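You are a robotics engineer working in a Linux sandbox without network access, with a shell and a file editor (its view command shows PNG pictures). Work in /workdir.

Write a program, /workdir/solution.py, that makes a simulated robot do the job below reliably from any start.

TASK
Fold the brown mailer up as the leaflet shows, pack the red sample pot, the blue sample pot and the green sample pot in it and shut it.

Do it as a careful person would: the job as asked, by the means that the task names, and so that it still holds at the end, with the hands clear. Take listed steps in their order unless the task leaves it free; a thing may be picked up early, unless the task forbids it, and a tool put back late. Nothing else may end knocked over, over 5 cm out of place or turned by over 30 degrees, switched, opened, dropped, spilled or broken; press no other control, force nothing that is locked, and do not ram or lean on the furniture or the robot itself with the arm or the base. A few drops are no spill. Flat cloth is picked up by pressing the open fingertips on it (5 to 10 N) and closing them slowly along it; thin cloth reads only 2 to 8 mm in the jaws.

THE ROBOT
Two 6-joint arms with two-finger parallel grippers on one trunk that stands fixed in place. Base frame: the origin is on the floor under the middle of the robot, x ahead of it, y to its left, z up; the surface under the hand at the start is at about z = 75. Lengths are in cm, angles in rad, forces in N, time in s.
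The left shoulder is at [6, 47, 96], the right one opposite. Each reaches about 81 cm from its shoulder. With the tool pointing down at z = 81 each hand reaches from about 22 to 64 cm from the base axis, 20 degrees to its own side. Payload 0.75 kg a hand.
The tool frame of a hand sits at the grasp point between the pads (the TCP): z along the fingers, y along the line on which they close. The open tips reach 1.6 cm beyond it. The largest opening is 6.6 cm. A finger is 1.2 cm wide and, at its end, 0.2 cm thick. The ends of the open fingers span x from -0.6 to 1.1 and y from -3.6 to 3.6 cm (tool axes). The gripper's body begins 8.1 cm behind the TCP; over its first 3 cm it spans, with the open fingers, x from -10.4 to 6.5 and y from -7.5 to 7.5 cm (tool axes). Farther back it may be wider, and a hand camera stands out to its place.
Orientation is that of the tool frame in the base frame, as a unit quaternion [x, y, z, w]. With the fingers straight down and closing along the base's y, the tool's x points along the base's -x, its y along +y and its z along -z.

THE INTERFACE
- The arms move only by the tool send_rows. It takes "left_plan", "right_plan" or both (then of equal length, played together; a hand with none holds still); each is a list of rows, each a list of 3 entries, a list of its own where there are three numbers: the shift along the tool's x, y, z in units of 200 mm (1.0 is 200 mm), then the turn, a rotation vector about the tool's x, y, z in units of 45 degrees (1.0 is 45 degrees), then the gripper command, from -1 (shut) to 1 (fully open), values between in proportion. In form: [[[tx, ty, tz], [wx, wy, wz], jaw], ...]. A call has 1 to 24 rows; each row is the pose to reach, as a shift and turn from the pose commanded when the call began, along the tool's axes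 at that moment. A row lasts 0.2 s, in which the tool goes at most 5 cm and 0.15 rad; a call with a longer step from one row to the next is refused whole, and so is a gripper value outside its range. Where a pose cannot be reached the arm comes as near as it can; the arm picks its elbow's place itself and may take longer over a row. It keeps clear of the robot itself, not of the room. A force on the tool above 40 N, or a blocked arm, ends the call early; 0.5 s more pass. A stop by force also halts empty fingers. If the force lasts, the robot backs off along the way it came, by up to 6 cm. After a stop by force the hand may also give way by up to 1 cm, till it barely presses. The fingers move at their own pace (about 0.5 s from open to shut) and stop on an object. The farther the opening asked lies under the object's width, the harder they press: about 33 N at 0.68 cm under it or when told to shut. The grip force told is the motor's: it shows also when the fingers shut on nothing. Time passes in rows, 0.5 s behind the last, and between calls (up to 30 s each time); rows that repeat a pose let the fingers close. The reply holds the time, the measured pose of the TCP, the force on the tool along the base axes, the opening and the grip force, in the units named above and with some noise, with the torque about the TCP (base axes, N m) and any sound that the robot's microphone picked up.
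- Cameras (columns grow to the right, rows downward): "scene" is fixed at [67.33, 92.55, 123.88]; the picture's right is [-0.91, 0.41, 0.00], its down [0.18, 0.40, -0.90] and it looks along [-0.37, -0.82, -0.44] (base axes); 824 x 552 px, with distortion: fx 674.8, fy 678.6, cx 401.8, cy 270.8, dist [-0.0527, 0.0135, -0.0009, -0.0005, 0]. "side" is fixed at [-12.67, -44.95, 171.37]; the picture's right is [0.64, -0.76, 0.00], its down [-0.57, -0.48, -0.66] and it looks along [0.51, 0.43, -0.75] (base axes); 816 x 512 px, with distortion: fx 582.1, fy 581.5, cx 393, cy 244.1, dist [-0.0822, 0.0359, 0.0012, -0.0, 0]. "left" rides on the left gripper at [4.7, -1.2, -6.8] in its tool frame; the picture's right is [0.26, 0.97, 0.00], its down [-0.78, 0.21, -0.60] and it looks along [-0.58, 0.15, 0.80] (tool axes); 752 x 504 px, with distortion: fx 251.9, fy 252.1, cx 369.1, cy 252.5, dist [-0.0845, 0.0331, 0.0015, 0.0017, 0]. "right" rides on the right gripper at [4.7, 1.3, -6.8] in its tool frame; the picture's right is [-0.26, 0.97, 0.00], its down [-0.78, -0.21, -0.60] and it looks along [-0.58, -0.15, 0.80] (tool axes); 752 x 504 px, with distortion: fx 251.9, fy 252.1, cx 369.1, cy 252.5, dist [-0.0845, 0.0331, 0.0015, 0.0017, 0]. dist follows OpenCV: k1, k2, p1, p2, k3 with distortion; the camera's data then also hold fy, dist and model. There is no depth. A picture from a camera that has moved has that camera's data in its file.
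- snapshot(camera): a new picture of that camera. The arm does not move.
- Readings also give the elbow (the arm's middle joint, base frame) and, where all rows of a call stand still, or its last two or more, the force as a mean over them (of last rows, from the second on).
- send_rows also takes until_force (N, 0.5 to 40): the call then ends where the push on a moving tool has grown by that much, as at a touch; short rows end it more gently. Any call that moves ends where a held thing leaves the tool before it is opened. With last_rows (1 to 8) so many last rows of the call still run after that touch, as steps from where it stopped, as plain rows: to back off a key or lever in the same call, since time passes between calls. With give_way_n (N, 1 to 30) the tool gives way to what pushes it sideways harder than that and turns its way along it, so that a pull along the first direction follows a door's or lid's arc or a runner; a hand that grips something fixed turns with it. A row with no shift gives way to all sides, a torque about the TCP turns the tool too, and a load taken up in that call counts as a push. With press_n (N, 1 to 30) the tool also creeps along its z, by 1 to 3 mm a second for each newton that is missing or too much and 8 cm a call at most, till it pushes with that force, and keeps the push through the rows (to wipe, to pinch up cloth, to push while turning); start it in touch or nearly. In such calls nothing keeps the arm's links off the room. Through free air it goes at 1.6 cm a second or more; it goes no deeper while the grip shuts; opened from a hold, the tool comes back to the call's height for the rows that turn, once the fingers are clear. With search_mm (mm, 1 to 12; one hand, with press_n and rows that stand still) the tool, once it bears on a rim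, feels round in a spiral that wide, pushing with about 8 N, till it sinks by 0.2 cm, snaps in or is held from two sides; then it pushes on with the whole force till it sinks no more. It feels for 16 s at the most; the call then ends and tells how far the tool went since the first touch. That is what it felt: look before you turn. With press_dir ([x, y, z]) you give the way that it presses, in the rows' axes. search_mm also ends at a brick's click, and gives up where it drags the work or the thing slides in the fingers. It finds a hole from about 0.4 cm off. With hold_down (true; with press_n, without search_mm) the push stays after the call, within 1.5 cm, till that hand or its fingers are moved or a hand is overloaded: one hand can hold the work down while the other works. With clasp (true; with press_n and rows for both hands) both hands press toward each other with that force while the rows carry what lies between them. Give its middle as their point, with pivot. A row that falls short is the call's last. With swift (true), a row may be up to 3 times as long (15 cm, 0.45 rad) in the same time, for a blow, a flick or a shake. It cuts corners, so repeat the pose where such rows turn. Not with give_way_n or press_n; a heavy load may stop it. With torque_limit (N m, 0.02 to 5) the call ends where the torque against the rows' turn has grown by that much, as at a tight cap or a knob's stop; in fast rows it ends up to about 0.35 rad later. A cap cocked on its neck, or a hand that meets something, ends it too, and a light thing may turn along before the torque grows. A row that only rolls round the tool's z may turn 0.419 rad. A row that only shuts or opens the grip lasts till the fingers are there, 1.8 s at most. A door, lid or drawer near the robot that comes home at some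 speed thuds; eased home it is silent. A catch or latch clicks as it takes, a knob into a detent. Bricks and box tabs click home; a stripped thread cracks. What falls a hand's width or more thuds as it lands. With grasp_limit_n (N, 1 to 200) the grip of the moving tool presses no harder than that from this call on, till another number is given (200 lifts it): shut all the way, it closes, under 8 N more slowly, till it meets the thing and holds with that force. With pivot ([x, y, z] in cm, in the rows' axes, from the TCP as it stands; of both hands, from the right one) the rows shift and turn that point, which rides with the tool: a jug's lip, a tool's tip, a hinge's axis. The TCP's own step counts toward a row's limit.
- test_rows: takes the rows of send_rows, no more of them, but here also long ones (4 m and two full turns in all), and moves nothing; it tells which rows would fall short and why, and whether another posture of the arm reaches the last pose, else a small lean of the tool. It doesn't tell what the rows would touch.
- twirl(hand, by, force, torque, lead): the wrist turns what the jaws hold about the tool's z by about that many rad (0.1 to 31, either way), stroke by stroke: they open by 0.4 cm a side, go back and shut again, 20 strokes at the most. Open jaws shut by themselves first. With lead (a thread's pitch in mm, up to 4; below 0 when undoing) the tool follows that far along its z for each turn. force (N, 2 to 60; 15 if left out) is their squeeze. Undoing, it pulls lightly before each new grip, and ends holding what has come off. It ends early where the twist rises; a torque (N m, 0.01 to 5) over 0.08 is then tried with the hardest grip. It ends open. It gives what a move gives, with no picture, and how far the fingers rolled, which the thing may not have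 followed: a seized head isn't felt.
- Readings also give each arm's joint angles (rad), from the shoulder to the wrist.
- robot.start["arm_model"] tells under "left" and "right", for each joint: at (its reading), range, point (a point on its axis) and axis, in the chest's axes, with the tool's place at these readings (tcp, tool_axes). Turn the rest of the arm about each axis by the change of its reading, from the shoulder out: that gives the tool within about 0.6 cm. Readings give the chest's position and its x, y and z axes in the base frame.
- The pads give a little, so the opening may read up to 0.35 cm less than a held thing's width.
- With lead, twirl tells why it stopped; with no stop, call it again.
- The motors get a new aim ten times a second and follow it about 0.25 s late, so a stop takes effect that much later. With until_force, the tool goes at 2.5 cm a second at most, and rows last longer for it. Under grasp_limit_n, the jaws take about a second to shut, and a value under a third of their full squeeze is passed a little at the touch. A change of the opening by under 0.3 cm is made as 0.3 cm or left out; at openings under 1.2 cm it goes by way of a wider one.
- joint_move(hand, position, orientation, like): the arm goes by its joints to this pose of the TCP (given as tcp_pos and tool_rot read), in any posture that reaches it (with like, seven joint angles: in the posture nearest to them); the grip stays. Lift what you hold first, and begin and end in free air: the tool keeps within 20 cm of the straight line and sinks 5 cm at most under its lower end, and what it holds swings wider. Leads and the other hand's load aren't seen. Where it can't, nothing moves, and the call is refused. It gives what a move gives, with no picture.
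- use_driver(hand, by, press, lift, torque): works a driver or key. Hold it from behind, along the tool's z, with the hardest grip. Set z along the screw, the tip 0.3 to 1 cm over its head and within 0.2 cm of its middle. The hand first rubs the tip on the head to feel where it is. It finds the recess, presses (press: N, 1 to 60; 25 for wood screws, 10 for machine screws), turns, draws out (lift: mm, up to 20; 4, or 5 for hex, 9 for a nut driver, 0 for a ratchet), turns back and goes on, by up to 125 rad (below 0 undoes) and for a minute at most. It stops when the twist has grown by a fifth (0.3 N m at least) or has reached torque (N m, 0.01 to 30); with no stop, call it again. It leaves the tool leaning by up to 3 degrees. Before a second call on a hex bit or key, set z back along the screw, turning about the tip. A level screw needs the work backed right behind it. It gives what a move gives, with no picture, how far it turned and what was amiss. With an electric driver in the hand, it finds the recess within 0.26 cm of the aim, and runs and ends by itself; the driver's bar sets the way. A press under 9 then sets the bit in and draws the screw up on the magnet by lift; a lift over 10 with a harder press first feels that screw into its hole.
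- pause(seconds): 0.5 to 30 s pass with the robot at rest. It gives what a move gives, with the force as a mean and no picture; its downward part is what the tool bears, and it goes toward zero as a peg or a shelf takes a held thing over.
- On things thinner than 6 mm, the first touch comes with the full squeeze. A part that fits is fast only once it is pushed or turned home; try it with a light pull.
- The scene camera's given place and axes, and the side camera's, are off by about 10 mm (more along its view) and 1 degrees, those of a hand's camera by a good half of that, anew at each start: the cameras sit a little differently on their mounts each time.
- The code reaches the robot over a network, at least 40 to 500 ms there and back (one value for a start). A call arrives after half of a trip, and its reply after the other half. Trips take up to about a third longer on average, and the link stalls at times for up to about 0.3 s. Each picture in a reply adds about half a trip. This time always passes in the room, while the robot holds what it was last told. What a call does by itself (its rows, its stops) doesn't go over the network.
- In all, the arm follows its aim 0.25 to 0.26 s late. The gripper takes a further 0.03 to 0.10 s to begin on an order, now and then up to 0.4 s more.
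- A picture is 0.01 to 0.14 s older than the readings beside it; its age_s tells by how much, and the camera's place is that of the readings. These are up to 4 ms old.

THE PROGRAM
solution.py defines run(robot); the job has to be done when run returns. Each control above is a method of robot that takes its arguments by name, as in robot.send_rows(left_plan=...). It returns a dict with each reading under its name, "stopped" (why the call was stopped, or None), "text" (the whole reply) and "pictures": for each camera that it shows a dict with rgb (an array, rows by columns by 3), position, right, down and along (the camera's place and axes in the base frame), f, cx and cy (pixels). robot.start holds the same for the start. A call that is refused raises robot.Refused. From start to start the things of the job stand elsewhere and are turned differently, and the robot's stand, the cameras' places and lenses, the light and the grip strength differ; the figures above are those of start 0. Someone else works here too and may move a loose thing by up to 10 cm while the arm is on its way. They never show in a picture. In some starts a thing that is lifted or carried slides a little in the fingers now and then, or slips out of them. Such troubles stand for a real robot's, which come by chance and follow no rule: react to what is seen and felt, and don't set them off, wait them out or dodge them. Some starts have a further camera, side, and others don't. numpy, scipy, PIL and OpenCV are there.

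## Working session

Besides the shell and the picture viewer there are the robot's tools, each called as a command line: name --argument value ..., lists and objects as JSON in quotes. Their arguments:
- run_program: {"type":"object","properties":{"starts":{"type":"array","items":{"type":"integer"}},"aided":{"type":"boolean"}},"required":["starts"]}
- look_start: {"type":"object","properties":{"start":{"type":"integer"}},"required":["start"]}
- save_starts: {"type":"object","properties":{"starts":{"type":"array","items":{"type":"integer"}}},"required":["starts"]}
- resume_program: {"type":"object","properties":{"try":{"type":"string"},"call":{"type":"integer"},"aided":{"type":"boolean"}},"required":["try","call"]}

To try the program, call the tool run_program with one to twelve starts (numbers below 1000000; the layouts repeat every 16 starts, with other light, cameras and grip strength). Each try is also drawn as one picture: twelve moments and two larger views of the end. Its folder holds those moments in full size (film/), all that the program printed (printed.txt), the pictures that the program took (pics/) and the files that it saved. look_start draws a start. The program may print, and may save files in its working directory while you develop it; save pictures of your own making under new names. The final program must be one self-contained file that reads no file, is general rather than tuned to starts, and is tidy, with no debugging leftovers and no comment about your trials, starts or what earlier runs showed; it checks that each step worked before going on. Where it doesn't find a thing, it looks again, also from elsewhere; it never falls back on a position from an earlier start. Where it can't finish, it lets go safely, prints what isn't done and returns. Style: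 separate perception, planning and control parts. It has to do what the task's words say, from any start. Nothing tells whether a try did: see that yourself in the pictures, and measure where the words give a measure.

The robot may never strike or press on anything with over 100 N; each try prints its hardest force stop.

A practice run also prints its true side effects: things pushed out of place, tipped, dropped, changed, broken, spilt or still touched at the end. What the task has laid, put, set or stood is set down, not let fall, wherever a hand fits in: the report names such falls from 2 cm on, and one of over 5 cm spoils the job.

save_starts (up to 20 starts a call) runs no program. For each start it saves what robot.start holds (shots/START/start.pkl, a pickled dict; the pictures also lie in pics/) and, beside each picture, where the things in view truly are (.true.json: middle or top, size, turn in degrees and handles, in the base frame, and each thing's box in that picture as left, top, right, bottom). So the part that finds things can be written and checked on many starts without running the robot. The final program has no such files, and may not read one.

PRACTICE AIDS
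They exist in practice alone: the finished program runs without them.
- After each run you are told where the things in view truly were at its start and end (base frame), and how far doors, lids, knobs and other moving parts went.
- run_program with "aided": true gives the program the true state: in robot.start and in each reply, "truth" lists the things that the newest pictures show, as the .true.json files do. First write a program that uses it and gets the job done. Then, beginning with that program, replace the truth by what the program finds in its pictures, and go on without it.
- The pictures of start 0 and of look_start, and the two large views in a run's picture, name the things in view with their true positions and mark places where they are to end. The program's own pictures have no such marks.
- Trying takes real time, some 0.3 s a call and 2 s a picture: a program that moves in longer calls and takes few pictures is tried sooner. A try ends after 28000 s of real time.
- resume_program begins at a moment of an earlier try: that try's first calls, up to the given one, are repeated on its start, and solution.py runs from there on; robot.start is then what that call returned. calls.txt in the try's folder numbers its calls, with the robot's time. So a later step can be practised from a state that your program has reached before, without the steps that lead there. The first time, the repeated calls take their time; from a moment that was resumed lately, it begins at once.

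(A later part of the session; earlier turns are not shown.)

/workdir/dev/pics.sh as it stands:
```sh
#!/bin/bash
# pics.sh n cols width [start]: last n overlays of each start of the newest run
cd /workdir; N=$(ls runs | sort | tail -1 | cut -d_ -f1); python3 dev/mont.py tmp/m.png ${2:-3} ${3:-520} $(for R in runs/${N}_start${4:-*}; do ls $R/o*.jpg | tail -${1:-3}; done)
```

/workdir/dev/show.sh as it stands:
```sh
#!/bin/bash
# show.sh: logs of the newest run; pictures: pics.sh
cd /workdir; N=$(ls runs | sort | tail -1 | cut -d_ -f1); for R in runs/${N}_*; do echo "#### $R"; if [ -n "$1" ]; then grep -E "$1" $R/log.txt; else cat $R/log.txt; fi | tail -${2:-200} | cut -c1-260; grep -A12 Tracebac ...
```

run_program --starts '[9,2,3,12]' --aided true

```text
start 9: the program ran to its end; ended at 456 s after 226 calls; force stops 0; side effects: mailer front is still touched; mailer right back ear is still touched; picture: runs/046_start9/film.png
truly, at the start (base frame, cm): brown mailer middle [32.8, 16.7, 75.1], turned -61.0 degrees; red sample pot middle [28.0, -11.3, 77.2], turned -93.0 degrees; brown mailer inside top [33.1, 16.9, 75.3], turned -61.0 degrees; blue sample pot middle [35.5, -11.8, 77.2], turned -93.0 degrees; green sample pot middle [43.0, -12.2, 77.2], turned -93.0 degrees; brown mailer front wall middle [24.9, 12.2, 75.1], turned to 0.0 degrees (shut 90.0, open 0.0); brown mailer back wall middle [40.7, 21.1, 75.1], turned to -0.0 degrees (shut 90.0, open 0.0); brown mailer left outer wall middle [26.7, 27.6, 75.1], turned to -0.0 degrees (shut 90.0, open 0.0); sample board middle [35.5, -11.8, 75.2], turned -93.0 degrees; brown mailer left front ear middle [19.3, 22.4, 75.1], turned to -0.0 degrees (shut 90.0, open 0.0); brown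 mailer right outer wall middle [38.9, 5.8, 75.1], turned to -0.0 degrees (shut 90.0, open 0.0); brown mailer left back ear middle [34.9, 31.2, 75.1], turned to 0.0 degrees (shut 90.0, open 0.0); brown mailer left wall top middle [25.0, 30.6, 75.1], turned to 0.0 degrees (shut 90.0, open 0.0); brown mailer right front ear middle [30.7, 2.2, 75.1], turned to -0.0 degrees (shut 90.0, open 0.0); brown mailer right back ear middle [46.2, 10.9, 75.1], turned to 0.0 degrees (shut 90.0, open 0.0); brown mailer right wall top middle [40.6, 2.7, 75.1], turned to 0.0 degrees (shut 90.0, open 0.0)
truly, at the end (base frame, cm): brown mailer middle [35.2, 14.9, 77.8], turned -87.0 degrees; red sample pot middle [28.0, -11.3, 77.2], turned -93.0 degrees; brown mailer inside top [35.6, 14.9, 77.9], turned -87.0 degrees; blue sample pot middle [35.5, -11.8, 77.2], turned -93.0 degrees; green sample pot middle [43.0, -12.2, 77.2], turned -93.0 degrees; brown mailer right back ear middle [40.7, 8.5, 82.2], turned to 130.4 degrees (shut 90.0, open 0.0); brown mailer front wall middle [29.3, 15.2, 81.2], turned to 87.9 degrees (shut 90.0, open 0.0); brown mailer right outer wall middle [35.8, 2.6, 79.8], turned to -1.8 degrees (shut 90.0, open 0.0); brown mailer right lid wing middle [46.3, 6.9, 90.2], turned to -0.2 degrees (shut 90.0, open 0.0); brown mailer back wall middle [42.3, 15.7, 80.3], turned to 69.7 degrees (shut 90.0, open 0.0); brown mailer left front ear middle [28.9, 26.6, 79.1], turned to 4.7 degrees (shut 90.0, open 0.0); brown mailer right wall top middle [36.0, -0.9, 80.2], turned to -0.2 degrees (shut 90.0, open 0.0); brown mailer lid middle [45.8, 17.2, 88.4], turned to -0.6 degrees (shut 90.0, open 0.0); brown mailer right front ear middle [29.1, 3.8, 83.0], turned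 to -17.1 degrees (shut 90.0, open 0.0); brown mailer left outer wall middle [34.5, 27.2, 75.9], turned to 2.6 degrees (shut 90.0, open 0.0); brown mailer right inner wall middle [36.1, -4.3, 80.7], turned to 0.2 degrees (shut 90.0, open 0.0)
truly, parts that move: brown mailer front wall turns from 90 (shut) to 0 (open) degrees: 0 at the start, 0 to 96.9 on the way, 87.9 at the end; brown mailer back wall turns from 90 (shut) to 0 (open) degrees: -0 at the start, -0.1 to 92.3 on the way, 69.7 at the end; brown mailer left outer wall turns from 90 (shut) to 0 (open) degrees: -0 at the start, -0 to 2.9 on the way, 2.6 at the end; brown mailer left front ear turns from 90 (shut) to 0 (open) degrees: -0 at the start, -31 to 98.8 on the way, 4.7 at the end; brown mailer right outer wall turns from 90 (shut) to 0 (open) degrees: -0 at the start, -8.3 to 0.6 on the way, -1.8 at the end; brown mailer left back ear turns from 90 (shut) to 0 (open) degrees: 0 at the start, -30.9 to 105.3 on the way, 5.5 at the end; brown mailer left wall top turns from 90 (shut) to 0 (open) degrees: 0 at the start, 0 to 5.5 on the way, 5.5 at the end; brown mailer right front ear turns from 90 (shut) to 0 (open) degrees: -0 at the start, -33.7 to 1.3 on the way, -17.1 at the end

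start 2: the program ran to its end; ended at 678 s after 358 calls; force stops 1, the hardest at 40 N; side effects: samples board was pushed out of place; mailer front is still touched; mailer right side is still touched; mailer right inner is still touched; picture: runs/046_start2/film.png
truly, at the start (base frame, cm): brown mailer middle [34.0, 26.7, 75.1], turned -91.0 degrees; red sample pot middle [35.1, -16.3, 77.2], turned -5.0 degrees; brown mailer inside top [34.4, 26.7, 75.3], turned -91.0 degrees; blue sample pot middle [35.7, -8.8, 77.2], turned -5.0 degrees; green sample pot middle [36.3, -1.3, 77.2], turned -5.0 degrees; brown mailer back wall middle [43.1, 26.6, 75.1], turned to -0.0 degrees (shut 90.0, open 0.0); brown mailer left outer wall middle [34.2, 39.2, 75.1], turned to -0.0 degrees (shut 90.0, open 0.0); brown mailer left back ear middle [43.1, 38.2, 75.1], turned to 0.0 degrees (shut 90.0, open 0.0); brown mailer front wall middle [25.0, 26.8, 75.1], turned to 0.0 degrees (shut 90.0, open 0.0); brown mailer left wall top middle [34.2, 42.7, 75.1], turned to 0.0 degrees (shut 90.0, open 0.0); brown mailer left front ear middle [25.2, 38.4, 75.1], turned to -0.0 degrees (shut 90.0, open 0.0); brown mailer lid middle [51.9, 26.5, 75.1], turned to -0.0 degrees (shut 90.0, open 0.0); brown mailer left inner wall middle [34.2, 46.1, 75.1], turned to 0.0 degrees (shut 90.0, open 0.0); brown mailer right outer wall middle [33.8, 14.2, 75.1], turned to -0.0 degrees (shut 90.0, open 0.0); sample board middle [35.7, -8.8, 75.2], turned -5.0 degrees; brown mailer right back ear middle [42.8, 15.0, 75.1], turned to 0.0 degrees (shut 90.0, open 0.0)
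truly, at the end (base frame, cm): brown mailer middle [37.3, 14.0, 75.2], turned -96.0 degrees; red sample pot middle [34.4, -21.1, 77.2], turned -8.0 degrees; brown mailer inside top [37.7, 14.0, 75.3], turned -96.0 degrees; blue sample pot middle [35.4, -13.8, 77.2], turned -8.0 degrees; green sample pot middle [36.3, -6.7, 77.2], turned -8.0 degrees; brown mailer right inner wall middle [36.5, 5.5, 78.6], turned to 107.6 degrees (shut 90.0, open 0.0); brown mailer right outer wall middle [36.4, 4.7, 78.3], turned to 89.8 degrees (shut 90.0, open 0.0); brown mailer right wall top middle [36.4, 5.0, 81.6], turned to 68.8 degrees (shut 90.0, open 0.0); brown mailer right front ear middle [33.1, 5.4, 78.2], turned to 89.9 degrees (shut 90.0, open 0.0); brown mailer right back ear middle [40.1, 4.7, 78.5], turned to 89.9 degrees (shut 90.0, open 0.0); brown mailer front wall middle [31.4, 14.6, 78.3], turned to 89.4 degrees (shut 90.0, open 0.0); brown mailer left front ear middle [32.8, 26.1, 78.2], turned to 3.8 degrees (shut 90.0, open 0.0); brown mailer left outer wall middle [38.6, 26.4, 75.2], turned to 0.6 degrees (shut 90.0, open 0.0); brown mailer back wall middle [43.6, 13.4, 78.3], turned to 82.0 degrees (shut 90.0, open 0.0); brown mailer right lid wing middle [43.9, 2.8, 87.1], turned to 0.1 degrees (shut 90.0, open 0.0); brown mailer left wall top middle [38.9, 29.9, 75.2], turned to 1.2 degrees (shut 90.0, open 0.0)
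truly, parts that move: brown mailer back wall turns from 90 (shut) to 0 (open) degrees: -0 at the start, -0.3 to 149.4 on the way, 82 at the end; brown mailer left outer wall turns from 90 (shut) to 0 (open) degrees: -0 at the start, -0.4 to 3 on the way, 0.6 at the end; brown mailer left back ear turns from 90 (shut) to 0 (open) degrees: 0 at the start, -33.1 to 114 on the way, 5.5 at the end; brown mailer front wall turns from 90 (shut) to 0 (open) degrees: 0 at the start, 0 to 149.6 on the way, 89.4 at the end; brown mailer left wall top turns from 90 (shut) to 0 (open) degrees: 0 at the start, 0 to 8.1 on the way, 1.2 at the end; brown mailer left front ear turns from 90 (shut) to 0 (open) degrees: -0 at the start, -31.3 to 103.5 on the way, 3.8 at the end; brown mailer lid turns from 90 (shut) to 0 (open) degrees: -0 at the start, -1.4 to 2.1 on the way, -0.8 at the end; brown mailer left inner wall turns from 90 (shut) to 0 (open) degrees: 0 at the start, -0.7 to 4.5 on the way, 1.3 at the end

start 3: the program ran to its end; ended at 441 s after 217 calls; force stops 0; side effects: mailer front is still touched; mailer back is still touched; picture: runs/046_start3/film.png
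truly, at the start (base frame, cm): brown mailer middle [41.7, 22.1, 75.1], turned -90.0 degrees; red sample pot middle [27.2, -13.0, 77.2], turned -84.0 degrees; brown mailer inside top [42.1, 22.1, 75.3], turned -90.0 degrees; blue sample pot middle [34.6, -12.2, 77.2], turned -84.0 degrees; green sample pot middle [42.1, -11.4, 77.2], turned -84.0 degrees; sample board middle [34.6, -12.2, 75.2], turned -84.0 degrees; brown mailer front wall middle [32.7, 22.1, 75.1], turned to 0.0 degrees (shut 90.0, open 0.0); brown mailer left front ear middle [32.7, 33.7, 75.1], turned to -0.0 degrees (shut 90.0, open 0.0); brown mailer right inner wall middle [41.7, 2.7, 75.1], turned to 0.0 degrees (shut 90.0, open 0.0); brown mailer right front ear middle [32.8, 10.4, 75.1], turned to -0.0 degrees (shut 90.0, open 0.0); brown mailer left outer wall middle [41.6, 34.6, 75.1], turned to -0.0 degrees (shut 90.0, open 0.0); brown mailer right outer wall middle [41.7, 9.6, 75.1], turned to -0.0 degrees (shut 90.0, open 0.0); brown mailer right wall top middle [41.7, 6.1, 75.1], turned to 0.0 degrees (shut 90.0, open 0.0); brown mailer back wall middle [50.7, 22.1, 75.1], turned to -0.0 degrees (shut 90.0, open 0.0); brown mailer left wall top middle [41.6, 38.1, 75.1], turned to 0.0 degrees (shut 90.0, open 0.0); old toothbrush middle [48.0, -31.0, 75.8], turned -86.0 degrees
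truly, at the end (base frame, cm): brown mailer middle [34.5, 14.6, 78.0], turned -90.0 degrees; red sample pot middle [27.2, -13.0, 77.2], turned -84.0 degrees; brown mailer inside top [34.9, 14.6, 78.2], turned -90.0 degrees; blue sample pot middle [34.6, -12.2, 77.2], turned -84.0 degrees; green sample pot middle [42.1, -11.4, 77.2], turned -84.0 degrees; brown mailer front wall middle [28.7, 15.2, 81.1], turned to 91.0 degrees (shut 90.0, open 0.0); brown mailer right back ear middle [38.9, 3.9, 82.8], turned to 25.2 degrees (shut 90.0, open 0.0); brown mailer right lid wing middle [38.6, 6.4, 91.7], turned to 0.3 degrees (shut 90.0, open 0.0); brown mailer back wall middle [39.9, 15.2, 81.1], turned to 99.1 degrees (shut 90.0, open 0.0); brown mailer right outer wall middle [34.5, 2.3, 80.1], turned to -2.3 degrees (shut 90.0, open 0.0); brown mailer left front ear middle [28.9, 26.6, 78.9], turned to 5.3 degrees (shut 90.0, open 0.0); brown mailer lid middle [38.6, 16.8, 89.7], turned to -0.5 degrees (shut 90.0, open 0.0); brown mailer right wall top middle [34.5, -1.2, 80.6], turned to -0.1 degrees (shut 90.0, open 0.0); brown mailer left outer wall middle [34.5, 26.9, 75.8], turned to 1.3 degrees (shut 90.0, open 0.0); brown mailer right front ear middle [27.9, 3.8, 83.1], turned to -16.9 degrees (shut 90.0, open 0.0); brown mailer right inner wall middle [34.5, -4.5, 81.1], turned to 0.2 degrees (shut 90.0, open 0.0)
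truly, parts that move: brown mailer front wall turns from 90 (shut) to 0 (open) degrees: 0 at the start, 0 to 100 on the way, 91 at the end; brown mailer left front ear turns from 90 (shut) to 0 (open) degrees: -0 at the start, -30.5 to 102.1 on the way, 5.3 at the end; brown mailer right inner wall turns from 90 (shut) to 0 (open) degrees: 0 at the start, -0.4 to 4.3 on the way, 0.2 at the end; brown mailer right front ear turns from 90 (shut) to 0 (open) degrees: -0 at the start, -33.4 to 1.2 on the way, -16.9 at the end; brown mailer left outer wall turns from 90 (shut) to 0 (open) degrees: -0 at the start, -0 to 2.9 on the way, 1.3 at the end; brown mailer right outer wall turns from 90 (shut) to 0 (open) degrees: -0 at the start, -11.1 to 1.2 on the way, -2.3 at the end; brown mailer right wall top turns from 90 (shut) to 0 (open) degrees: 0 at the start, -1 to 2.5 on the way, -0.1 at the end; brown mailer back wall turns from 90 (shut) to 0 (open) degrees: -0 at the start, -0.1 to 99.5 on the way, 99.1 at the end

start 12: the program ran to its end; ended at 261 s after 128 calls; force stops 2, the hardest at 45 N; side effects: none; picture: runs/046_start12/film.png
truly, at the start (base frame, cm): brown mailer middle [37.7, 11.9, 75.1], turned -83.0 degrees; red sample pot middle [27.1, -22.8, 77.2], turned -87.0 degrees; brown mailer inside top [38.1, 12.0, 75.3], turned -83.0 degrees; blue sample pot middle [34.6, -22.5, 77.2], turned -87.0 degrees; green sample pot middle [42.1, -22.1, 77.2], turned -87.0 degrees; brown mailer front wall middle [28.8, 10.9, 75.1], turned to 0.0 degrees (shut 90.0, open 0.0); brown mailer right front ear middle [30.2, -0.7, 75.1], turned to -0.0 degrees (shut 90.0, open 0.0); sample board middle [34.6, -22.5, 75.2],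 turned -87.0 degrees; brown mailer right outer wall middle [39.2, -0.5, 75.1], turned to -0.0 degrees (shut 90.0, open 0.0); brown mailer right wall top middle [39.6, -4.0, 75.1], turned to 0.0 degrees (shut 90.0, open 0.0); brown mailer back wall middle [46.8, 13.0, 75.1], turned to -0.0 degrees (shut 90.0, open 0.0); brown mailer right inner wall middle [40.0, -7.4, 75.1], turned to 0.0 degrees (shut 90.0, open 0.0); brown mailer right back ear middle [48.0, 1.4, 75.1], turned to 0.0 degrees (shut 90.0, open 0.0); brown mailer left front ear middle [27.5, 22.4, 75.1], turned to -0.0 degrees (shut 90.0, open 0.0); brown mailer left outer wall middle [36.3, 24.3, 75.1], turned to -0.0 degrees (shut 90.0, open 0.0); brown mailer left back ear middle [45.3, 24.5, 75.1], turned to 0.0 degrees (shut 90.0, open 0.0)
truly, at the end (base frame, cm): brown mailer middle [37.0, 10.4, 75.1], turned -82.0 degrees; red sample pot middle [27.1, -22.8, 77.2], turned -87.0 degrees; brown mailer inside top [37.4, 10.5, 75.3], turned -82.0 degrees; blue sample pot middle [34.6, -22.5, 77.2], turned -87.0 degrees; green sample pot middle [42.1, -22.1, 77.2], turned -87.0 degrees; sample board middle [34.6, -22.5, 75.2], turned -87.0 degrees; brown mailer left inner wall middle [34.4, 29.7, 75.3], turned to 0.1 degrees (shut 90.0, open 0.0); brown mailer right lid wing middle [44.9, 0.9, 87.2], turned to 0.1 degrees (shut 90.0, open 0.0); brown mailer left lid wing middle [42.1, 21.8, 87.2], turned to -1.0 degrees (shut 90.0, open 0.0); brown mailer right inner wall middle [39.6, -8.8, 75.2], turned to 0.3 degrees (shut 90.0, open 0.0); brown mailer right front ear middle [29.7, -2.3, 75.2], turned to 1.1 degrees (shut 90.0, open 0.0); brown mailer left wall top middle [34.8, 26.3, 75.2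], turned to 0.2 degrees (shut 90.0, open 0.0); brown mailer right wall top middle [39.1, -5.4, 75.2], turned to -0.3 degrees (shut 90.0, open 0.0); brown mailer right outer wall middle [38.7, -1.9, 75.2], turned to 0.1 degrees (shut 90.0, open 0.0); brown mailer left back ear middle [41.1, 22.7, 78.2], turned to 6.0 degrees (shut 90.0, open 0.0); brown mailer left outer wall middle [35.3, 22.8, 75.2], turned to 0.5 degrees (shut 90.0, open 0.0)
truly, parts that move: brown mailer front wall turns from 90 (shut) to 0 (open) degrees: 0 at the start, 0 to 0.4 on the way, 0.4 at the end; brown mailer right front ear turns from 90 (shut) to 0 (open) degrees: -0 at the start, -0 to 1.1 on the way, 1.1 at the end; brown mailer right outer wall turns from 90 (shut) to 0 (open) degrees: -0 at the start, -8.8 to 0.9 on the way, 0.1 at the end; brown mailer right wall top turns from 90 (shut) to 0 (open) degrees: 0 at the start, -0.9 to 2.4 on the way, -0.3 at the end; brown mailer back wall turns from 90 (shut) to 0 (open) degrees: -0 at the start, -0.1 to 150.1 on the way, 86.9 at the end; brown mailer right inner wall turns from 90 (shut) to 0 (open) degrees: 0 at the start, 0 to 4.1 on the way, 0.3 at the end; brown mailer right back ear turns from 90 (shut) to 0 (open) degrees: 0 at the start, -37.4 to 0 on the way, -19.5 at the end; brown mailer left front ear turns from 90 (shut) to 0 (open) degrees: -0 at the start, -0 to 1.2 on the way, 1.2 at the end
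```

```bash
cd /workdir && dev/show.sh "" 75 | cut -c1-330
```

```text
#### runs/046_start12
  [1] fit#1 m=1.00 e=333 [39.  10.4  7.4]  | TRUE [37.7, 11.9] 7.0 tilt0 
  offsets [ 0.4  0.2  0.1 -1.2 -1.4  1.2] [ 0.8  0.7 -0.9 -2.4 -0.1 -2.9] [38.08 11.95  6.81] misfit 1.3 | TRUE [37.7, 11.9] 7.0 tilt0 
== step0 done: call 49 t=80 cpu=4
== step1 done: call 54 t=86 cpu=1
  place [38.08 11.95  6.81]
  [61] fit#2 m=1.00 e=220 [37.6 11.6  7.6]  | TRUE [37.4, 11.6] 7.0 tilt0 
  [76] fit#3 m=1.00 e=231 [37.6 11.3  7.3] lbe=46 | TRUE [37.4, 11.3] 7.0 tilt0 lbe=47
  [76] fit#4 m=1.00 e=232 [37.6 11.3  7.3] lbe=46 | TRUE [37.4, 11.3] 7.0 tilt0 lbe=47
  [76] fit#5 m=0.99 e=196 [37.6 11.2  7.3] lbe=7 | TRUE [37.4, 11.3] 7.0 tilt0 lbe=47
  [84] grip l tip [ 8.3 10.3  1.4] err [-0.1  0.   0.1] felt [-0.  0.  1.] w 0.17
  [103] fit#6 m=1.00 e=258 [37.3 10.7  8.1] back=89 lbe=4 rbe=-15 | TRUE [37.0, 10.6] 8.0 tilt0 back=89 lbe=6 rbe=-20
  [103] fit#7 m=0.71 e=144 [37.3 10.7  8. ] lbe=10 | TRUE [37.0, 10.6] 8.0 tilt0 back=89 lbe=6 rbe=-20
  [103] fit#8 m=0.72 e=153 [37.3 10.7  8. ] back=-2 lbe=45 | TRUE [37.0, 10.6] 8.0 tilt0 back=89 lbe=6 rbe=-20
  [103] fit#9 m=0.67 e=144 [37.3 10.7  8. ] back=30 lbe=10 | TRUE [37.0, 10.6] 8.0 tilt0 back=89 lbe=6 rbe=-20
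  [103] fit#10 m=0.70 e=150 [37.3 10.7  8. ] back=31 lbe=53 | TRUE [37.0, 10.6] 8.0 tilt0 back=89 lbe=6 rbe=-20
  [103] fit#11 m=0.62 e=149 [37.3 10.7  8. ] back=60 lbe=10 rbe=6 | TRUE [37.0, 10.6] 8.0 tilt0 back=89 lbe=6 rbe=-20
  [103] fit#12 m=0.63 e=158 [37.3 10.7  8. ] back=60 lbe=38 rbe=6 | TRUE [37.0, 10.6] 8.0 tilt0 back=89 lbe=6 rbe=-20
== step2 done: call 104 t=220 cpu=3
  place [ 41.  13. -17.]
  [109] send_rows stopped in row 3 (left hand): the force on the tool passed its limit at 43 N (the readings are from after the stop); the commanded pose is now the measured one []
Trouble: a move was stopped: stopped in row 3 (left hand): the force on the tool passed its limit at 43 N (the readings are from after the stop); the commanded pose is now the measured one.
  [116] fit#13 m=0.98 e=253 [37.3 10.7  8. ] back=88 lbe=4 rbe=-15 | TRUE [37.0, 10.6] 8.0 tilt0 back=87 lbe=6 rbe=-20
  place [ 41.  13. -17.]
  [123] send_rows stopped in row 3 (left hand): the force on the tool passed its limit at 45 N (the readings are from after the stop); the commanded pose is now the measured one []
Trouble: a move was stopped: stopped in row 3 (left hand): the force on the tool passed its limit at 45 N (the readings are from after the stop); the commanded pose is now the measured one.
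FAILED <function steps.<locals>.stage.<locals>.f at 0x7f5ed81c7600> Trouble('gave up') []
   TRUE [37.0, 10.4] 8.0 tilt0 back=87 lbe=6 rbe=-20
#### runs/046_start2
  [226] fit#29 m=0.99 e=252 [48.1 14.2  4.4] front=91 back=73 lbe=7 lfe=10 rbe=-13 rfe=-18 | TRUE [47.6, 14.4] 5.0 tilt0 front=89 back=74 lbe=6 lfe=6 rbe=-17 rfe=-17
  [226] fit#30 m=0.99 e=253 [48.1 14.2  4.4] front=91 back=73 lbe=7 lfe=45 rbe=-13 rfe=-18 | TRUE [47.6, 14.4] 5.0 tilt0 front=89 back=74 lbe=6 lfe=6 rbe=-17 rfe=-17
== step3 done: call 227 t=440 cpu=6
  place [37.05 14.4  -7.  ]
  [235] grip l tip [-5.9  0.8  3.6] err [ 0.   0.  -0.1] felt [ 0. -1. -2.] w 0.18
  [242] fit#31 m=0.99 e=249 [37.2 14.5 -6.4] front=91 back=75 lbe=7 lfe=6 lt=10 li=3 rbe=-13 rfe=-18 | TRUE [36.7, 14.5] -6.0 tilt12 front=90 back=74 lbe=6 lfe=6 lo=2 lt=5 li=4 rbe=-17 rfe=-17
   pinch 0.81 4.4
== step4 done: call 255 t=489 cpu=2
   pinch 0.51 32.0
== step5 done: call 269 t=514 cpu=0
  [288] fit#32 m=0.90 e=80 [37.4 14.8 -8. ] front=91 back=74 lbe=7 lfe=6 lt=10 li=3 rbe=90 rfe=90 ro=48 rt=21 ri=3 | TRUE [36.9, 15.6] -6.0 tilt6 front=84 back=80 lbe=6 lfe=4 li=4 rbe=91 rfe=90 ro=11 rt=8 ri=6
  [288] fit#33 m=0.95 e=95 [37.5 15.  -7.8] front=91 back=75 lbe=7 lfe=6 lt=10 li=3 rbe=90 rfe=90 ro=4 rt=15 ri=17 | TRUE [36.9, 15.6] -6.0 tilt6 front=84 back=80 lbe=6 lfe=4 li=4 rbe=91 rfe=90 ro=11 rt=8 ri=6
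  [288] fit#34 m=0.95 e=105 [37.5 15.1 -7.7] front=91 back=74 lbe=7 lfe=6 lt=10 li=3 rbe=90 rfe=90 ro=2 rt=14 ri=19 | TRUE [36.9, 15.6] -6.0 tilt6 front=84 back=80 lbe=6 lfe=4 li=4 rbe=91 rfe=90 ro=11 rt=8 ri=6
  [288] fit#35 m=0.75 e=36 [ 50.1  20.3 -39.5] front=91 back=71 lbe=7 lfe=6 lt=10 li=3 rbe=90 rfe=90 ro=53 rt=22 ri=5 | TRUE [36.9, 15.6] -6.0 tilt6 front=84 back=80 lbe=6 lfe=4 li=4 rbe=91 rfe=90 ro=11 rt=8 ri=6
  [288] fit#36 m=0.76 e=35 [ 50.2  20.6 -39.5] front=91 back=70 lbe=7 lfe=6 lt=10 li=3 rbe=90 rfe=90 ro=22 rt=7 | TRUE [36.9, 15.6] -6.0 tilt6 front=84 back=80 lbe=6 lfe=4 li=4 rbe=91 rfe=90 ro=11 rt=8 ri=6
  [288] fit#37 m=0.77 e=26 [ 50.   21.  -41.3] front=91 back=73 lbe=7 lfe=6 lt=10 li=3 rbe=90 rfe=90 ro=-7 rt=-2 ri=-2 | TRUE [36.9, 15.6] -6.0 tilt6 front=84 back=80 lbe=6 lfe=4 li=4 rbe=91 rfe=90 ro=11 rt=8 ri=6
  [288] fit#38 m=0.99 e=209 [37.6 15.5 -5.7] front=92 back=84 lid=-4 tuck=3 lbe=5 lfe=6 lw=-3 lt=10 li=3 rbe=91 rfe=90 rw=4 ro=7 rt=6 ri=18 | TRUE [36.9, 15.6] -6.0 tilt6 front=84 back=80 lbe=6 lfe=4 li=4 rbe=91 rfe=90 ro=11 rt=8 ri=6
== j.raise_strip(-1) done: call 289 t=559 cpu=1
== G["verbose"]=True done: call 290 t=560 cpu=0
  place [37.05 14.4  -7.  ]
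  [291] carry l tip [-7.  -0.2  1.8] err [-0.4 -0.  -0.1] felt [-1.  1.  3.] w 0.18
  [292] change l tip [-7.2 -0.2  1.7] err [-0.1  0.   0. ] felt [-0.  0. -1.] w 0.18
  [293] shift l tip [-7.3 -0.2  1.1] err [ 0.1  0.  -0.2] felt [ 1. -1. -3.] w 0.18
   hand rot err [ 0.6 -0.   0.3] fit tilt [0. 0.] z 75.0 w 0.18 31.8
   TRUE [35.6, 14.8] -6.0 tilt2 front=92 back=80 lbe=6 lfe=4 li=4 rbe=91 rfe=90 ro=13 rt=8 ri=6
  [295] let_go l tip [-6.8  0.7  3.9] err [0. 0. 0.] felt [ 0. -1. -2.] w 0.18
  [296] change l tip [-6.8  0.7  3.9] err [0. 0. 0.] felt [ 1. -1. -2.] w 3.48
  [297] shift l tip [-6.9  5.6  7.2] err [ 0.2  0.1 -0. ] felt [ 1. -1. -2.] w 3.48
  [301] reach l tip [-5.9  0.7  3.5] err [-0.   0.1 -0. ] felt [-0.  1.  2.] w 3.48
  [302] change l tip [-5.8  0.8  3.5] err [-0.1 -0.  -0. ] felt [ 0. -0.  1.] w 3.48
  [303] change l tip [-5.9  0.9  3.4] err [ 0.  -0.1  0.1] felt [-0. -0.  0.] w 3.48
  [304] change l tip [-6.   0.9  3.4] err [ 0.1 -0.1  0.1] felt [ 0. -1. -1.] w 3.48
  [305] change l tip [-6.   0.8  3.5] err [ 0.1 -0.   0. ] felt [ 0. -0. -1.] w 0.18
  [305] grip l tip [-6.   0.8  3.5] err [ 0.1 -0.   0. ] felt [ 0. -0. -1.] w 0.18
  [306] carry l tip [-5.8  1.6  7.6] err [-0.1  0.  -0.2] felt [-0. -0. -0.] w 0.18
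  [307] shift l tip [-5.9  1.6  6.8] err [-0.   0.  -0.1] felt [-0. -0. -1.] w 0.18
  [310] fit#40 m=0.98 e=201 [37.  14.9 -6.8] front=92 back=83 lid=-4 tuck=3 lbe=5 lfe=6 lw=-3 lt=10 li=3 rbe=91 rfe=90 rw=4 | TRUE [36.6, 14.9] -7.0 tilt17 front=89 back=80 lbe=6 lfe=4 lo=2 lt=8 rbe=91 rfe=90 rt=3
  [311] carry l tip [-5.8 -0.1  2.1] err [ 0. -0. -0.] felt [ 0. -0. -1.] w 0.18
  [312] shift l tip [-5.7  0.1  1.4] err [-0.1  0.  -0. ] felt [-0.  0. -0.] w 0.18
  [315] fit#41 m=0.99 e=228 [37.2 14.3 -7.1] front=92 back=84 lid=-4 tuck=3 lbe=5 lfe=6 lw=-3 lt=10 li=3 rbe=91 rfe=90 rw=4 | TRUE [36.6, 14.4] -7.0 tilt13 front=89 back=80 lbe=6 lfe=4 lo=2 lt=6 rbe=91 rfe=90 rt=3
  [316] change r tip [ -5.2 -19.6  16. ] err [-0.   0.1 -0. ] felt [ 1.  3. -1.] w 0.0
  [319] reach r tip [ -1.5 -20.1  -3. ] err [ 0.  -0.2  0.1] felt [-0. -1. -1.] w 0.0
  [320] change r tip [ -1.6 -20.2  -3.2] err [0.1 0.  0.2] felt [ 1.  3. -2.] w 0.0
  [321] change r tip [ -1.4 -20.3  -3.1] err [-0.1  0.   0.2] felt [-0.  0.  1.] w 0.0
  [322] change r tip [ -1.4 -20.2  -2.9] err [-0.1 -0.  -0.1] felt [-0. -1.  0.] w 0.0
  [324] raise_str r tip [-2.  -5.   9.1] err [ 0.5  0.1 -0. ] felt [ 0.  1. -1.] w 0.0
  [326] raise_str r tip [ -1.6 -15.5   9.6] err [ 0.1 -0.  -0.2] felt [0. 0. 0.] w 0.0
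  [327] shift r tip [ -1.6 -19.5  10.7] err [ 0.1 -0.  -0.3] felt [-0. -1.  0.] w 0.0
  [328] change r tip [ -1.6 -19.6  10.6] err [ 0.1  0.1 -0.2] felt [ 0.  1. -0.] w 6.57
  [332] fit#42 m=0.97 e=248 [37.4 14.5 -6.8] front=92 back=83 lid=-4 tuck=3 lbe=5 lfe=6 lw=-3 lt=10 li=3 rbe=91 rfe=90 rw=4 ro=53 rt=17 ri=10 | TRUE [36.8, 14.4] -7.0 tilt12 front=89 back=80 lbe=6 lfe=4 lo=2 lt=5 rbe=92 rfe=90 ro=52 rt=26 ri=2
  [332] fit#43 m=0.91 e=170 [37.3 14.5 -7.6] front=92 back=85 lid=-4 tuck=3 lbe=5 lfe=6 lw=-3 lt=10 li=3 rbe=91 rfe=90 rw=4 ro=35 rt=8 ri=2 | TRUE [36.8, 14.4] -7.0 tilt12 front=89 back=80 lbe=6 lfe=4 lo=2 lt=5 rbe=92 rfe=90 ro=52 rt=26 ri=2
  [332] fit#44 m=0.84 e=170 [37.2 14.4 -7.6] front=92 back=85 lid=-4 tuck=3 lbe=5 lfe=6 lw=-3 lt=10 li=3 rbe=91 rfe=90 rw=4 | TRUE [36.8, 14.4] -7.0 tilt12 front=89 back=80 lbe=6 lfe=4 lo=2 lt=5 rbe=92 rfe=90 ro=52 rt=26 ri=2
  place [37.41 14.48 -6.82]
  [333] carry l tip [-6.3  0.3  0.3] err [0.1 0.1 0. ] felt [ 1. -1. -3.] w 0.18
  [334] shift l tip [-6.3  0.3 -0.4] err [ 0.   0.2 -0.1] felt [ 1. -0. -3.] w 0.18
   hand rot err [0.4 0.2 0.5] fit tilt [0. 0.] z 75.0 w 0.18 31.7
   TRUE [36.4, 14.4] -7.0 tilt1 front=90 back=80 lbe=6 lfe=4 rbe=91 rfe=90 ro=51 rt=26 ri=2
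  [336] let_go l tip [-6.2  0.1  2.7] err [-0.   0.1 -0. ] felt [-0.  0. -0.] w 0.18
  [337] change l tip [-6.3  0.1  2.7] err [0.  0.1 0. ] felt [-0.  1.  0.] w 3.48
  [338] shift l tip [-6.3  3.8  7.5] err [ 0.1  0.2 -0.1] felt [-1.  1.  0.] w 3.48
  [341] reach l tip [-6.   3.1  3.4] err [ 0.1 -0.1  0.1] felt [ 0. -1. -2.] w 3.48
  [342] change l tip [-5.9  3.   3.5] err [-0. -0.  0.] felt [0. 0. 2.] w 3.48
  [343] change l tip [-5.7  3.   3.6] err [-0.2  0.  -0.1] felt [-0.  0.  2.] w 0.18
  [343] grip l tip [-5.7  3.   3.6] err [-0.2  0.  -0.1] felt [-0.  0.  2.] w 0.18
  [344] carry l tip [-5.7  3.   4.3] err [-0.2  0.  -0.1] felt [-0.  1.  4.] w 0.18
  [345] shift l tip [-5.6  2.8  3.5] err [-0.3  0.2 -0.1] felt [-0.  1.  1.] w 0.18
  [348] fit#46 m=0.99 e=182 [37.5 13.8 -5.7] front=92 back=83 lid=-4 tuck=3 lbe=5 lfe=6 lw=-3 rbe=91 rfe=90 rw=4 ro=53 rt=17 ri=10 | TRUE [37.1, 13.9] -6.0 tilt0 front=90 back=80 lbe=6 lfe=4 rbe=91 rfe=90 ro=50 rt=26
  [349] change r tip [-3.7 -7.9 23.5] err [ 0.1 -0.   0. ] felt [ 1.  2. -3.] w 1.38
  [352] reach r tip [  0.2 -17.9   7.9] err [0.1 0.2 0.3] felt [-0. -1.  1.] w 1.38
  [353] change r tip [  0.4 -17.7   8.1] err [-0.1  0.   0.1] felt [ 0.  0. -0.] w 1.38
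  [354] change r tip [  0.3 -17.7   8. ] err [-0.   0.   0.1] felt [0. 0. 0.] w 1.38
  [355] change r tip [  0.3 -17.7   8.1] err [-0.   0.   0.1] felt [0. 0. 0.] w 1.38
  [357] send_rows stopped in row 19 (right hand): the held thing left the tool; the commanded pose is now the measured one []
FAILED <function steps.<locals>.stage.<locals>.f at 0x7f2fc29237e0> Trouble('a move was stopped: stopped in row 19 (right hand): the held thing left the tool; the commanded pose is now the measured one') ['lock_side:1938', 'roll_strip:1925', 'g:42', 'follow:14
   TRUE [37.3, 14.0] -6.0 tilt0 front=89 back=82 lbe=6 lfe=4 rbe=90 rfe=90 ro=90 rt=69 ri=108
#### runs/046_start3
  [1] fit#1 m=1.00 e=327 [41.9 22.5  0.2]  | TRUE [41.7, 22.1] 0.0 tilt0 
  offsets [-1.8 -0.   0.1  4.3  0.4  2.1] [-0.5 -0.2 -0.2  2.5 -0.1  2. ] [41.71 22.17  0.57] misfit 1.0 | TRUE [41.7, 22.1] 0.0 tilt0 
== step0 done: call 46 t=73 cpu=4
== step1 done: call 51 t=80 cpu=1
  place [39. 19.  0.]
  [64] fit#2 m=1.00 e=240 [38.9 19.1  0.5]  | TRUE [39.1, 19.0] 0.0 tilt0 
  [71] fit#3 m=1.00 e=233 [38.7 18.7  0.9]  | TRUE [38.9, 18.5] 0.0 tilt0 
  [86] fit#4 m=1.00 e=255 [38.9 18.4 -0.1] lbe=54 | TRUE [39.1, 18.2] 0.0 tilt0 lbe=52
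  [86] fit#5 m=1.00 e=254 [38.9 18.4 -0.1] lbe=54 | TRUE [39.1, 18.2] 0.0 tilt0 lbe=52
  [86] fit#6 m=0.99 e=226 [38.9 18.4 -0.1] lbe=-4 | TRUE [39.1, 18.2] 0.0 tilt0 lbe=52
  [95] grip l tip [ 8.2 10.   1.6] err [0.1 0.1 0.1] felt [-0.  0.  0.] w 0.19
  [115] fit#7 m=1.00 e=279 [38.7 17.6  1.3] back=87 lbe=8 rbe=-4 | TRUE [38.7, 17.7] 1.0 tilt0 back=87 lbe=6 rbe=-18
  [115] fit#8 m=0.74 e=159 [38.8 17.7  1.3] lbe=10 | TRUE [38.7, 17.7] 1.0 tilt0 back=87 lbe=6 rbe=-18
  [115] fit#9 m=0.77 e=173 [38.7 17.7  1.3] back=-10 lbe=50 rbe=-3 | TRUE [38.7, 17.7] 1.0 tilt0 back=87 lbe=6 rbe=-18
  [115] fit#10 m=0.70 e=161 [38.8 17.7  1.3] back=39 lbe=10 rbe=7 | TRUE [38.7, 17.7] 1.0 tilt0 back=87 lbe=6 rbe=-18
  [115] fit#11 m=0.72 e=169 [38.7 17.7  1.3] back=39 lbe=54 rbe=7 | TRUE [38.7, 17.7] 1.0 tilt0 back=87 lbe=6 rbe=-18
  [115] fit#12 m=0.63 e=164 [38.7 17.7  1.3] back=72 lbe=14 rbe=5 | TRUE [38.7, 17.7] 1.0 tilt0 back=87 lbe=6 rbe=-18
  [115] fit#13 m=0.66 e=165 [38.7 17.7  1.3] back=60 lbe=36 rbe=7 | TRUE [38.7, 17.7] 1.0 tilt0 back=87 lbe=6 rbe=-18
== step2 done: call 116 t=230 cpu=4
  place [ 41.   17.5 -17. ]
  [133] fit#14 m=1.00 e=180 [ 40.   17.8 -12.6] back=84 lbe=8 rbe=-4 | TRUE [40.1, 17.8] -13.0 tilt0 back=84 lbe=6 rbe=-18
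  [148] fit#15 m=1.00 e=179 [ 41.1  17.4 -17.1] back=82 lbe=8 rbe=-4 | TRUE [41.2, 17.4] -18.0 tilt0 back=82 lbe=6 rbe=-18
  [155] fit#16 m=0.99 e=178 [ 40.8  17.1 -16.6] back=82 lbe=8 rbe=-4 | TRUE [40.9, 17.1] -17.0 tilt0 back=82 lbe=6 rbe=-18
  [170] fit#17 m=0.99 e=186 [ 40.4  16.9 -15.9] back=82 lbe=8 lfe=50 rbe=-4 | TRUE [40.6, 16.8] -17.0 tilt0 back=82 lbe=6 lfe=58 rbe=-18
  [170] fit#18 m=0.99 e=186 [ 40.4  16.9 -15.9] back=82 lbe=8 lfe=25 rbe=-4 | TRUE [40.6, 16.8] -17.0 tilt0 back=82 lbe=6 lfe=58 rbe=-18
  [170] fit#19 m=0.99 e=186 [ 40.4  16.9 -15.9] back=82 lbe=8 rbe=-4 | TRUE [40.6, 16.8] -17.0 tilt0 back=82 lbe=6 lfe=58 rbe=-18
  [175] grip l tip [-8.2 10.2  1.5] err [0.  0.  0.1] felt [-1.  1.  1.] w 0.19
  [194] fit#20 m=1.00 e=234 [ 40.1  16.8 -15. ] front=91 back=71 lbe=8 lfe=7 rbe=-4 rfe=-17 | TRUE [40.1, 16.5] -16.0 tilt0 front=89 back=72 lbe=6 lfe=6 rbe=-17 rfe=-17
  [194] fit#21 m=0.99 e=209 [ 40.1  16.8 -15. ] front=-44 back=71 lbe=8 lfe=-19 rbe=-4 rfe=8 | TRUE [40.1, 16.5] -16.0 tilt0 front=89 back=72 lbe=6 lfe=6 rbe=-17 rfe=-17
  [194] fit#22 m=0.99 e=204 [ 40.1  16.8 -15. ] front=-44 back=71 lbe=8 lfe=45 rbe=-4 rfe=7 | TRUE [40.1, 16.5] -16.0 tilt0 front=89 back=72 lbe=6 lfe=6 rbe=-17 rfe=-17
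  [194] fit#23 m=0.96 e=168 [ 40.1  16.8 -15. ] front=31 back=71 lbe=8 lfe=20 rbe=-4 rfe=-2 | TRUE [40.1, 16.5] -16.0 tilt0 front=89 back=72 lbe=6 lfe=6 rbe=-17 rfe=-17
  [194] fit#24 m=0.96 e=165 [ 40.1  16.8 -15. ] front=31 back=71 lbe=8 lfe=48 rbe=-4 rfe=-2 | TRUE [40.1, 16.5] -16.0 tilt0 front=89 back=72 lbe=6 lfe=6 rbe=-17 rfe=-17
  [194] fit#25 m=1.00 e=234 [ 40.1  16.8 -15. ] front=91 back=71 lbe=8 lfe=7 rbe=-4 rfe=-16 | TRUE [40.1, 16.5] -16.0 tilt0 front=89 back=72 lbe=6 lfe=6 rbe=-17 rfe=-17
  [194] fit#26 m=0.99 e=220 [ 40.1  16.8 -15. ] front=91 back=71 lbe=8 lfe=45 rbe=-4 rfe=-16 | TRUE [40.1, 16.5] -16.0 tilt0 front=89 back=72 lbe=6 lfe=6 rbe=-17 rfe=-17
== step3 done: call 195 t=400 cpu=4
  place [35.  14.4  0. ]
  [201] grip l tip [-5.9  0.7  3.5] err [-0.   0.1 -0. ] felt [ 0. -0. -1.] w 0.19
  [206] fit#27 m=1.00 e=209 [34.8 14.2 -1.4] front=91 back=73 lbe=8 lfe=7 lt=10 li=3 rbe=-4 rfe=-17 | TRUE [34.9, 14.1] -1.0 tilt13 front=89 back=72 lbe=6 lfe=6 lo=3 lt=6 li=5 rbe=-17 rfe=-17
FAILED <function steps.<locals>.stage.<locals>.f at 0x7efc848abf60> Trouble('the fingers missed a flap') ['fold_ear:1901', 'g:42', 'pinch_flap:1887']
   TRUE [34.5, 14.6] 0.0 tilt10 front=91 back=99 lbe=6 lfe=5 lt=5 li=5 rbe=25 rfe=-17 ro=-2
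#### runs/046_start9
  [1] fit#1 m=0.99 e=292 [33.5 15.  30. ]  | TRUE [32.8, 16.7] 29.0 tilt0 
  offsets [ 0.9  0.4 -0.2 -3.1 -0.8 -1. ] [-0.7 -0.1 -0.5  2.4  0.4 -0.5] [33.   16.78 29.12] misfit 1.1 | TRUE [32.8, 16.7] 29.0 tilt0 
== step0 done: call 46 t=71 cpu=4
== step1 done: call 51 t=77 cpu=1
  place [39. 19.  0.]
  [65] fit#2 m=1.00 e=220 [38.3 19.3  3.3]  | TRUE [38.1, 19.0] 3.0 tilt0 
  [72] fit#3 m=1.00 e=216 [38.2 18.9  3.7]  | TRUE [38.0, 18.6] 4.0 tilt0 
  [87] fit#4 m=1.00 e=252 [38.  18.5  3.1] lbe=50 | TRUE [38.0, 18.1] 3.0 tilt0 lbe=49
  [87] fit#5 m=1.00 e=252 [38.  18.5  3.1] lbe=50 | TRUE [38.0, 18.1] 3.0 tilt0 lbe=49
  [87] fit#6 m=0.99 e=223 [38.  18.5  3.1] lbe=2 | TRUE [38.0, 18.1] 3.0 tilt0 lbe=49
  [96] grip l tip [ 8.1 10.1  1.6] err [0.1 0.1 0. ] felt [0. 0. 0.] w 0.17
  [116] fit#7 m=0.99 e=263 [38.  17.5  4.6] back=88 lbe=7 rbe=-12 | TRUE [37.7, 17.4] 5.0 tilt0 back=88 lbe=6 rbe=-19
  [116] fit#8 m=0.73 e=154 [38.  17.5  4.4] back=-6 lbe=10 rbe=-6 | TRUE [37.7, 17.4] 5.0 tilt0 back=88 lbe=6 rbe=-19
  [116] fit#9 m=0.74 e=163 [37.9 17.5  4.4] back=-3 lbe=45 rbe=-4 | TRUE [37.7, 17.4] 5.0 tilt0 back=88 lbe=6 rbe=-19
  [116] fit#10 m=0.69 e=156 [38.  17.5  4.4] back=30 lbe=10 rbe=6 | TRUE [37.7, 17.4] 5.0 tilt0 back=88 lbe=6 rbe=-19
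  [116] fit#11 m=0.67 e=166 [37.9 17.5  4.4] back=54 lbe=43 rbe=7 | TRUE [37.7, 17.4] 5.0 tilt0 back=88 lbe=6 rbe=-19
  [116] fit#12 m=0.65 e=159 [38.  17.5  4.4] back=56 lbe=10 rbe=6 | TRUE [37.7, 17.4] 5.0 tilt0 back=88 lbe=6 rbe=-19
  [116] fit#13 m=0.67 e=167 [37.9 17.5  4.4] back=56 lbe=46 rbe=6 | TRUE [37.7, 17.4] 5.0 tilt0 back=88 lbe=6 rbe=-19
== step2 done: call 117 t=235 cpu=4
  place [ 41.   17.5 -17. ]
  [134] fit#14 m=0.99 e=193 [ 39.2  18.4 -11.6] back=83 lbe=7 rbe=-12 | TRUE [39.0, 18.0] -11.0 tilt0 back=83 lbe=6 rbe=-19
  [149] fit#15 m=1.00 e=192 [ 40.9  17.2 -16.8] back=82 lbe=7 rbe=-12 | TRUE [40.7, 17.0] -17.0 tilt0 back=82 lbe=6 rbe=-19
  [156] fit#16 m=0.99 e=186 [ 40.8  17.3 -16. ] back=82 lbe=7 rbe=-12 | TRUE [40.6, 17.1] -16.0 tilt0 back=82 lbe=6 rbe=-19
  [172] fit#17 m=0.99 e=206 [ 40.5  17.1 -15.4] back=81 lbe=7 lfe=50 rbe=-12 | TRUE [40.4, 16.8] -16.0 tilt0 back=82 lbe=6 lfe=56 rbe=-19
  [172] fit#18 m=0.99 e=206 [ 40.5  17.1 -15.4] back=81 lbe=7 lfe=25 rbe=-12 | TRUE [40.4, 16.8] -16.0 tilt0 back=82 lbe=6 lfe=56 rbe=-19
  [172] fit#19 m=0.99 e=206 [ 40.5  17.1 -15.4] back=81 lbe=7 rbe=-12 | TRUE [40.4, 16.8] -16.0 tilt0 back=82 lbe=6 lfe=56 rbe=-19
  [180] grip l tip [-8.  10.3  1.8] err [-0.2 -0.1 -0.1] felt [ 0. -0. -1.] w 0.17
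  [199] fit#20 m=0.99 e=239 [ 39.8  16.7 -13.9] front=91 back=75 lbe=7 lfe=-2 rbe=-12 rfe=-19 | TRUE [39.5, 16.5] -14.0 tilt0 front=89 back=74 lbe=6 lfe=6 rbe=-18 rfe=-17
  [199] fit#21 m=0.99 e=223 [ 39.8  16.6 -13.9] front=-21 back=75 lbe=7 lfe=4 rbe=-12 rfe=13 | TRUE [39.5, 16.5] -14.0 tilt0 front=89 back=74 lbe=6 lfe=6 rbe=-18 rfe=-17
  [199] fit#22 m=0.98 e=215 [ 39.8  16.6 -13.9] front=-21 back=75 lbe=7 lfe=45 rbe=-12 rfe=12 | TRUE [39.5, 16.5] -14.0 tilt0 front=89 back=74 lbe=6 lfe=6 rbe=-18 rfe=-17
  [199] fit#23 m=0.99 e=220 [ 39.8  16.7 -13.9] front=-20 back=75 lbe=7 lfe=2 rbe=-12 rfe=13 | TRUE [39.5, 16.5] -14.0 tilt0 front=89 back=74 lbe=6 lfe=6 rbe=-18 rfe=-17
  [199] fit#24 m=0.98 e=214 [ 39.8  16.6 -13.9] front=-20 back=75 lbe=7 lfe=45 rbe=-12 rfe=13 | TRUE [39.5, 16.5] -14.0 tilt0 front=89 back=74 lbe=6 lfe=6 rbe=-18 rfe=-17
  [199] fit#25 m=0.99 e=233 [ 39.8  16.6 -14. ] front=91 back=75 lbe=7 lfe=-2 rbe=-12 rfe=-19 | TRUE [39.5, 16.5] -14.0 tilt0 front=89 back=74 lbe=6 lfe=6 rbe=-18 rfe=-17
  [199] fit#26 m=0.98 e=233 [ 39.8  16.6 -13.9] front=91 back=75 lbe=7 lfe=44 rbe=-12 rfe=-19 | TRUE [39.5, 16.5] -14.0 tilt0 front=89 back=74 lbe=6 lfe=6 rbe=-18 rfe=-17
== step3 done: call 200 t=410 cpu=4
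  place [35.  14.4  0. ]
  [208] grip l tip [-5.9  0.7  3.5] err [ 0.   0.1 -0. ] felt [-1.  1.  1.] w 0.17
  [216] fit#27 m=0.98 e=218 [35.  14.3  0.4] front=91 back=75 lbe=7 lfe=-2 lt=10 li=3 rbe=-12 rfe=-19 | TRUE [35.0, 14.3] 1.0 tilt13 front=90 back=74 lbe=6 lfe=5 lo=2 lt=6 li=5 rbe=-18 rfe=-17
FAILED <function steps.<locals>.stage.<locals>.f at 0x7ffa4a2e36a0> Trouble('the fingers missed a flap') ['fold_ear:1901', 'g:42', 'pinch_flap:1887']
   TRUE [35.2, 14.9] 3.0 tilt10 front=88 back=70 lbe=6 lfe=5 lo=3 lt=6 li=5 rbe=130 rfe=-17 ro=-2
```

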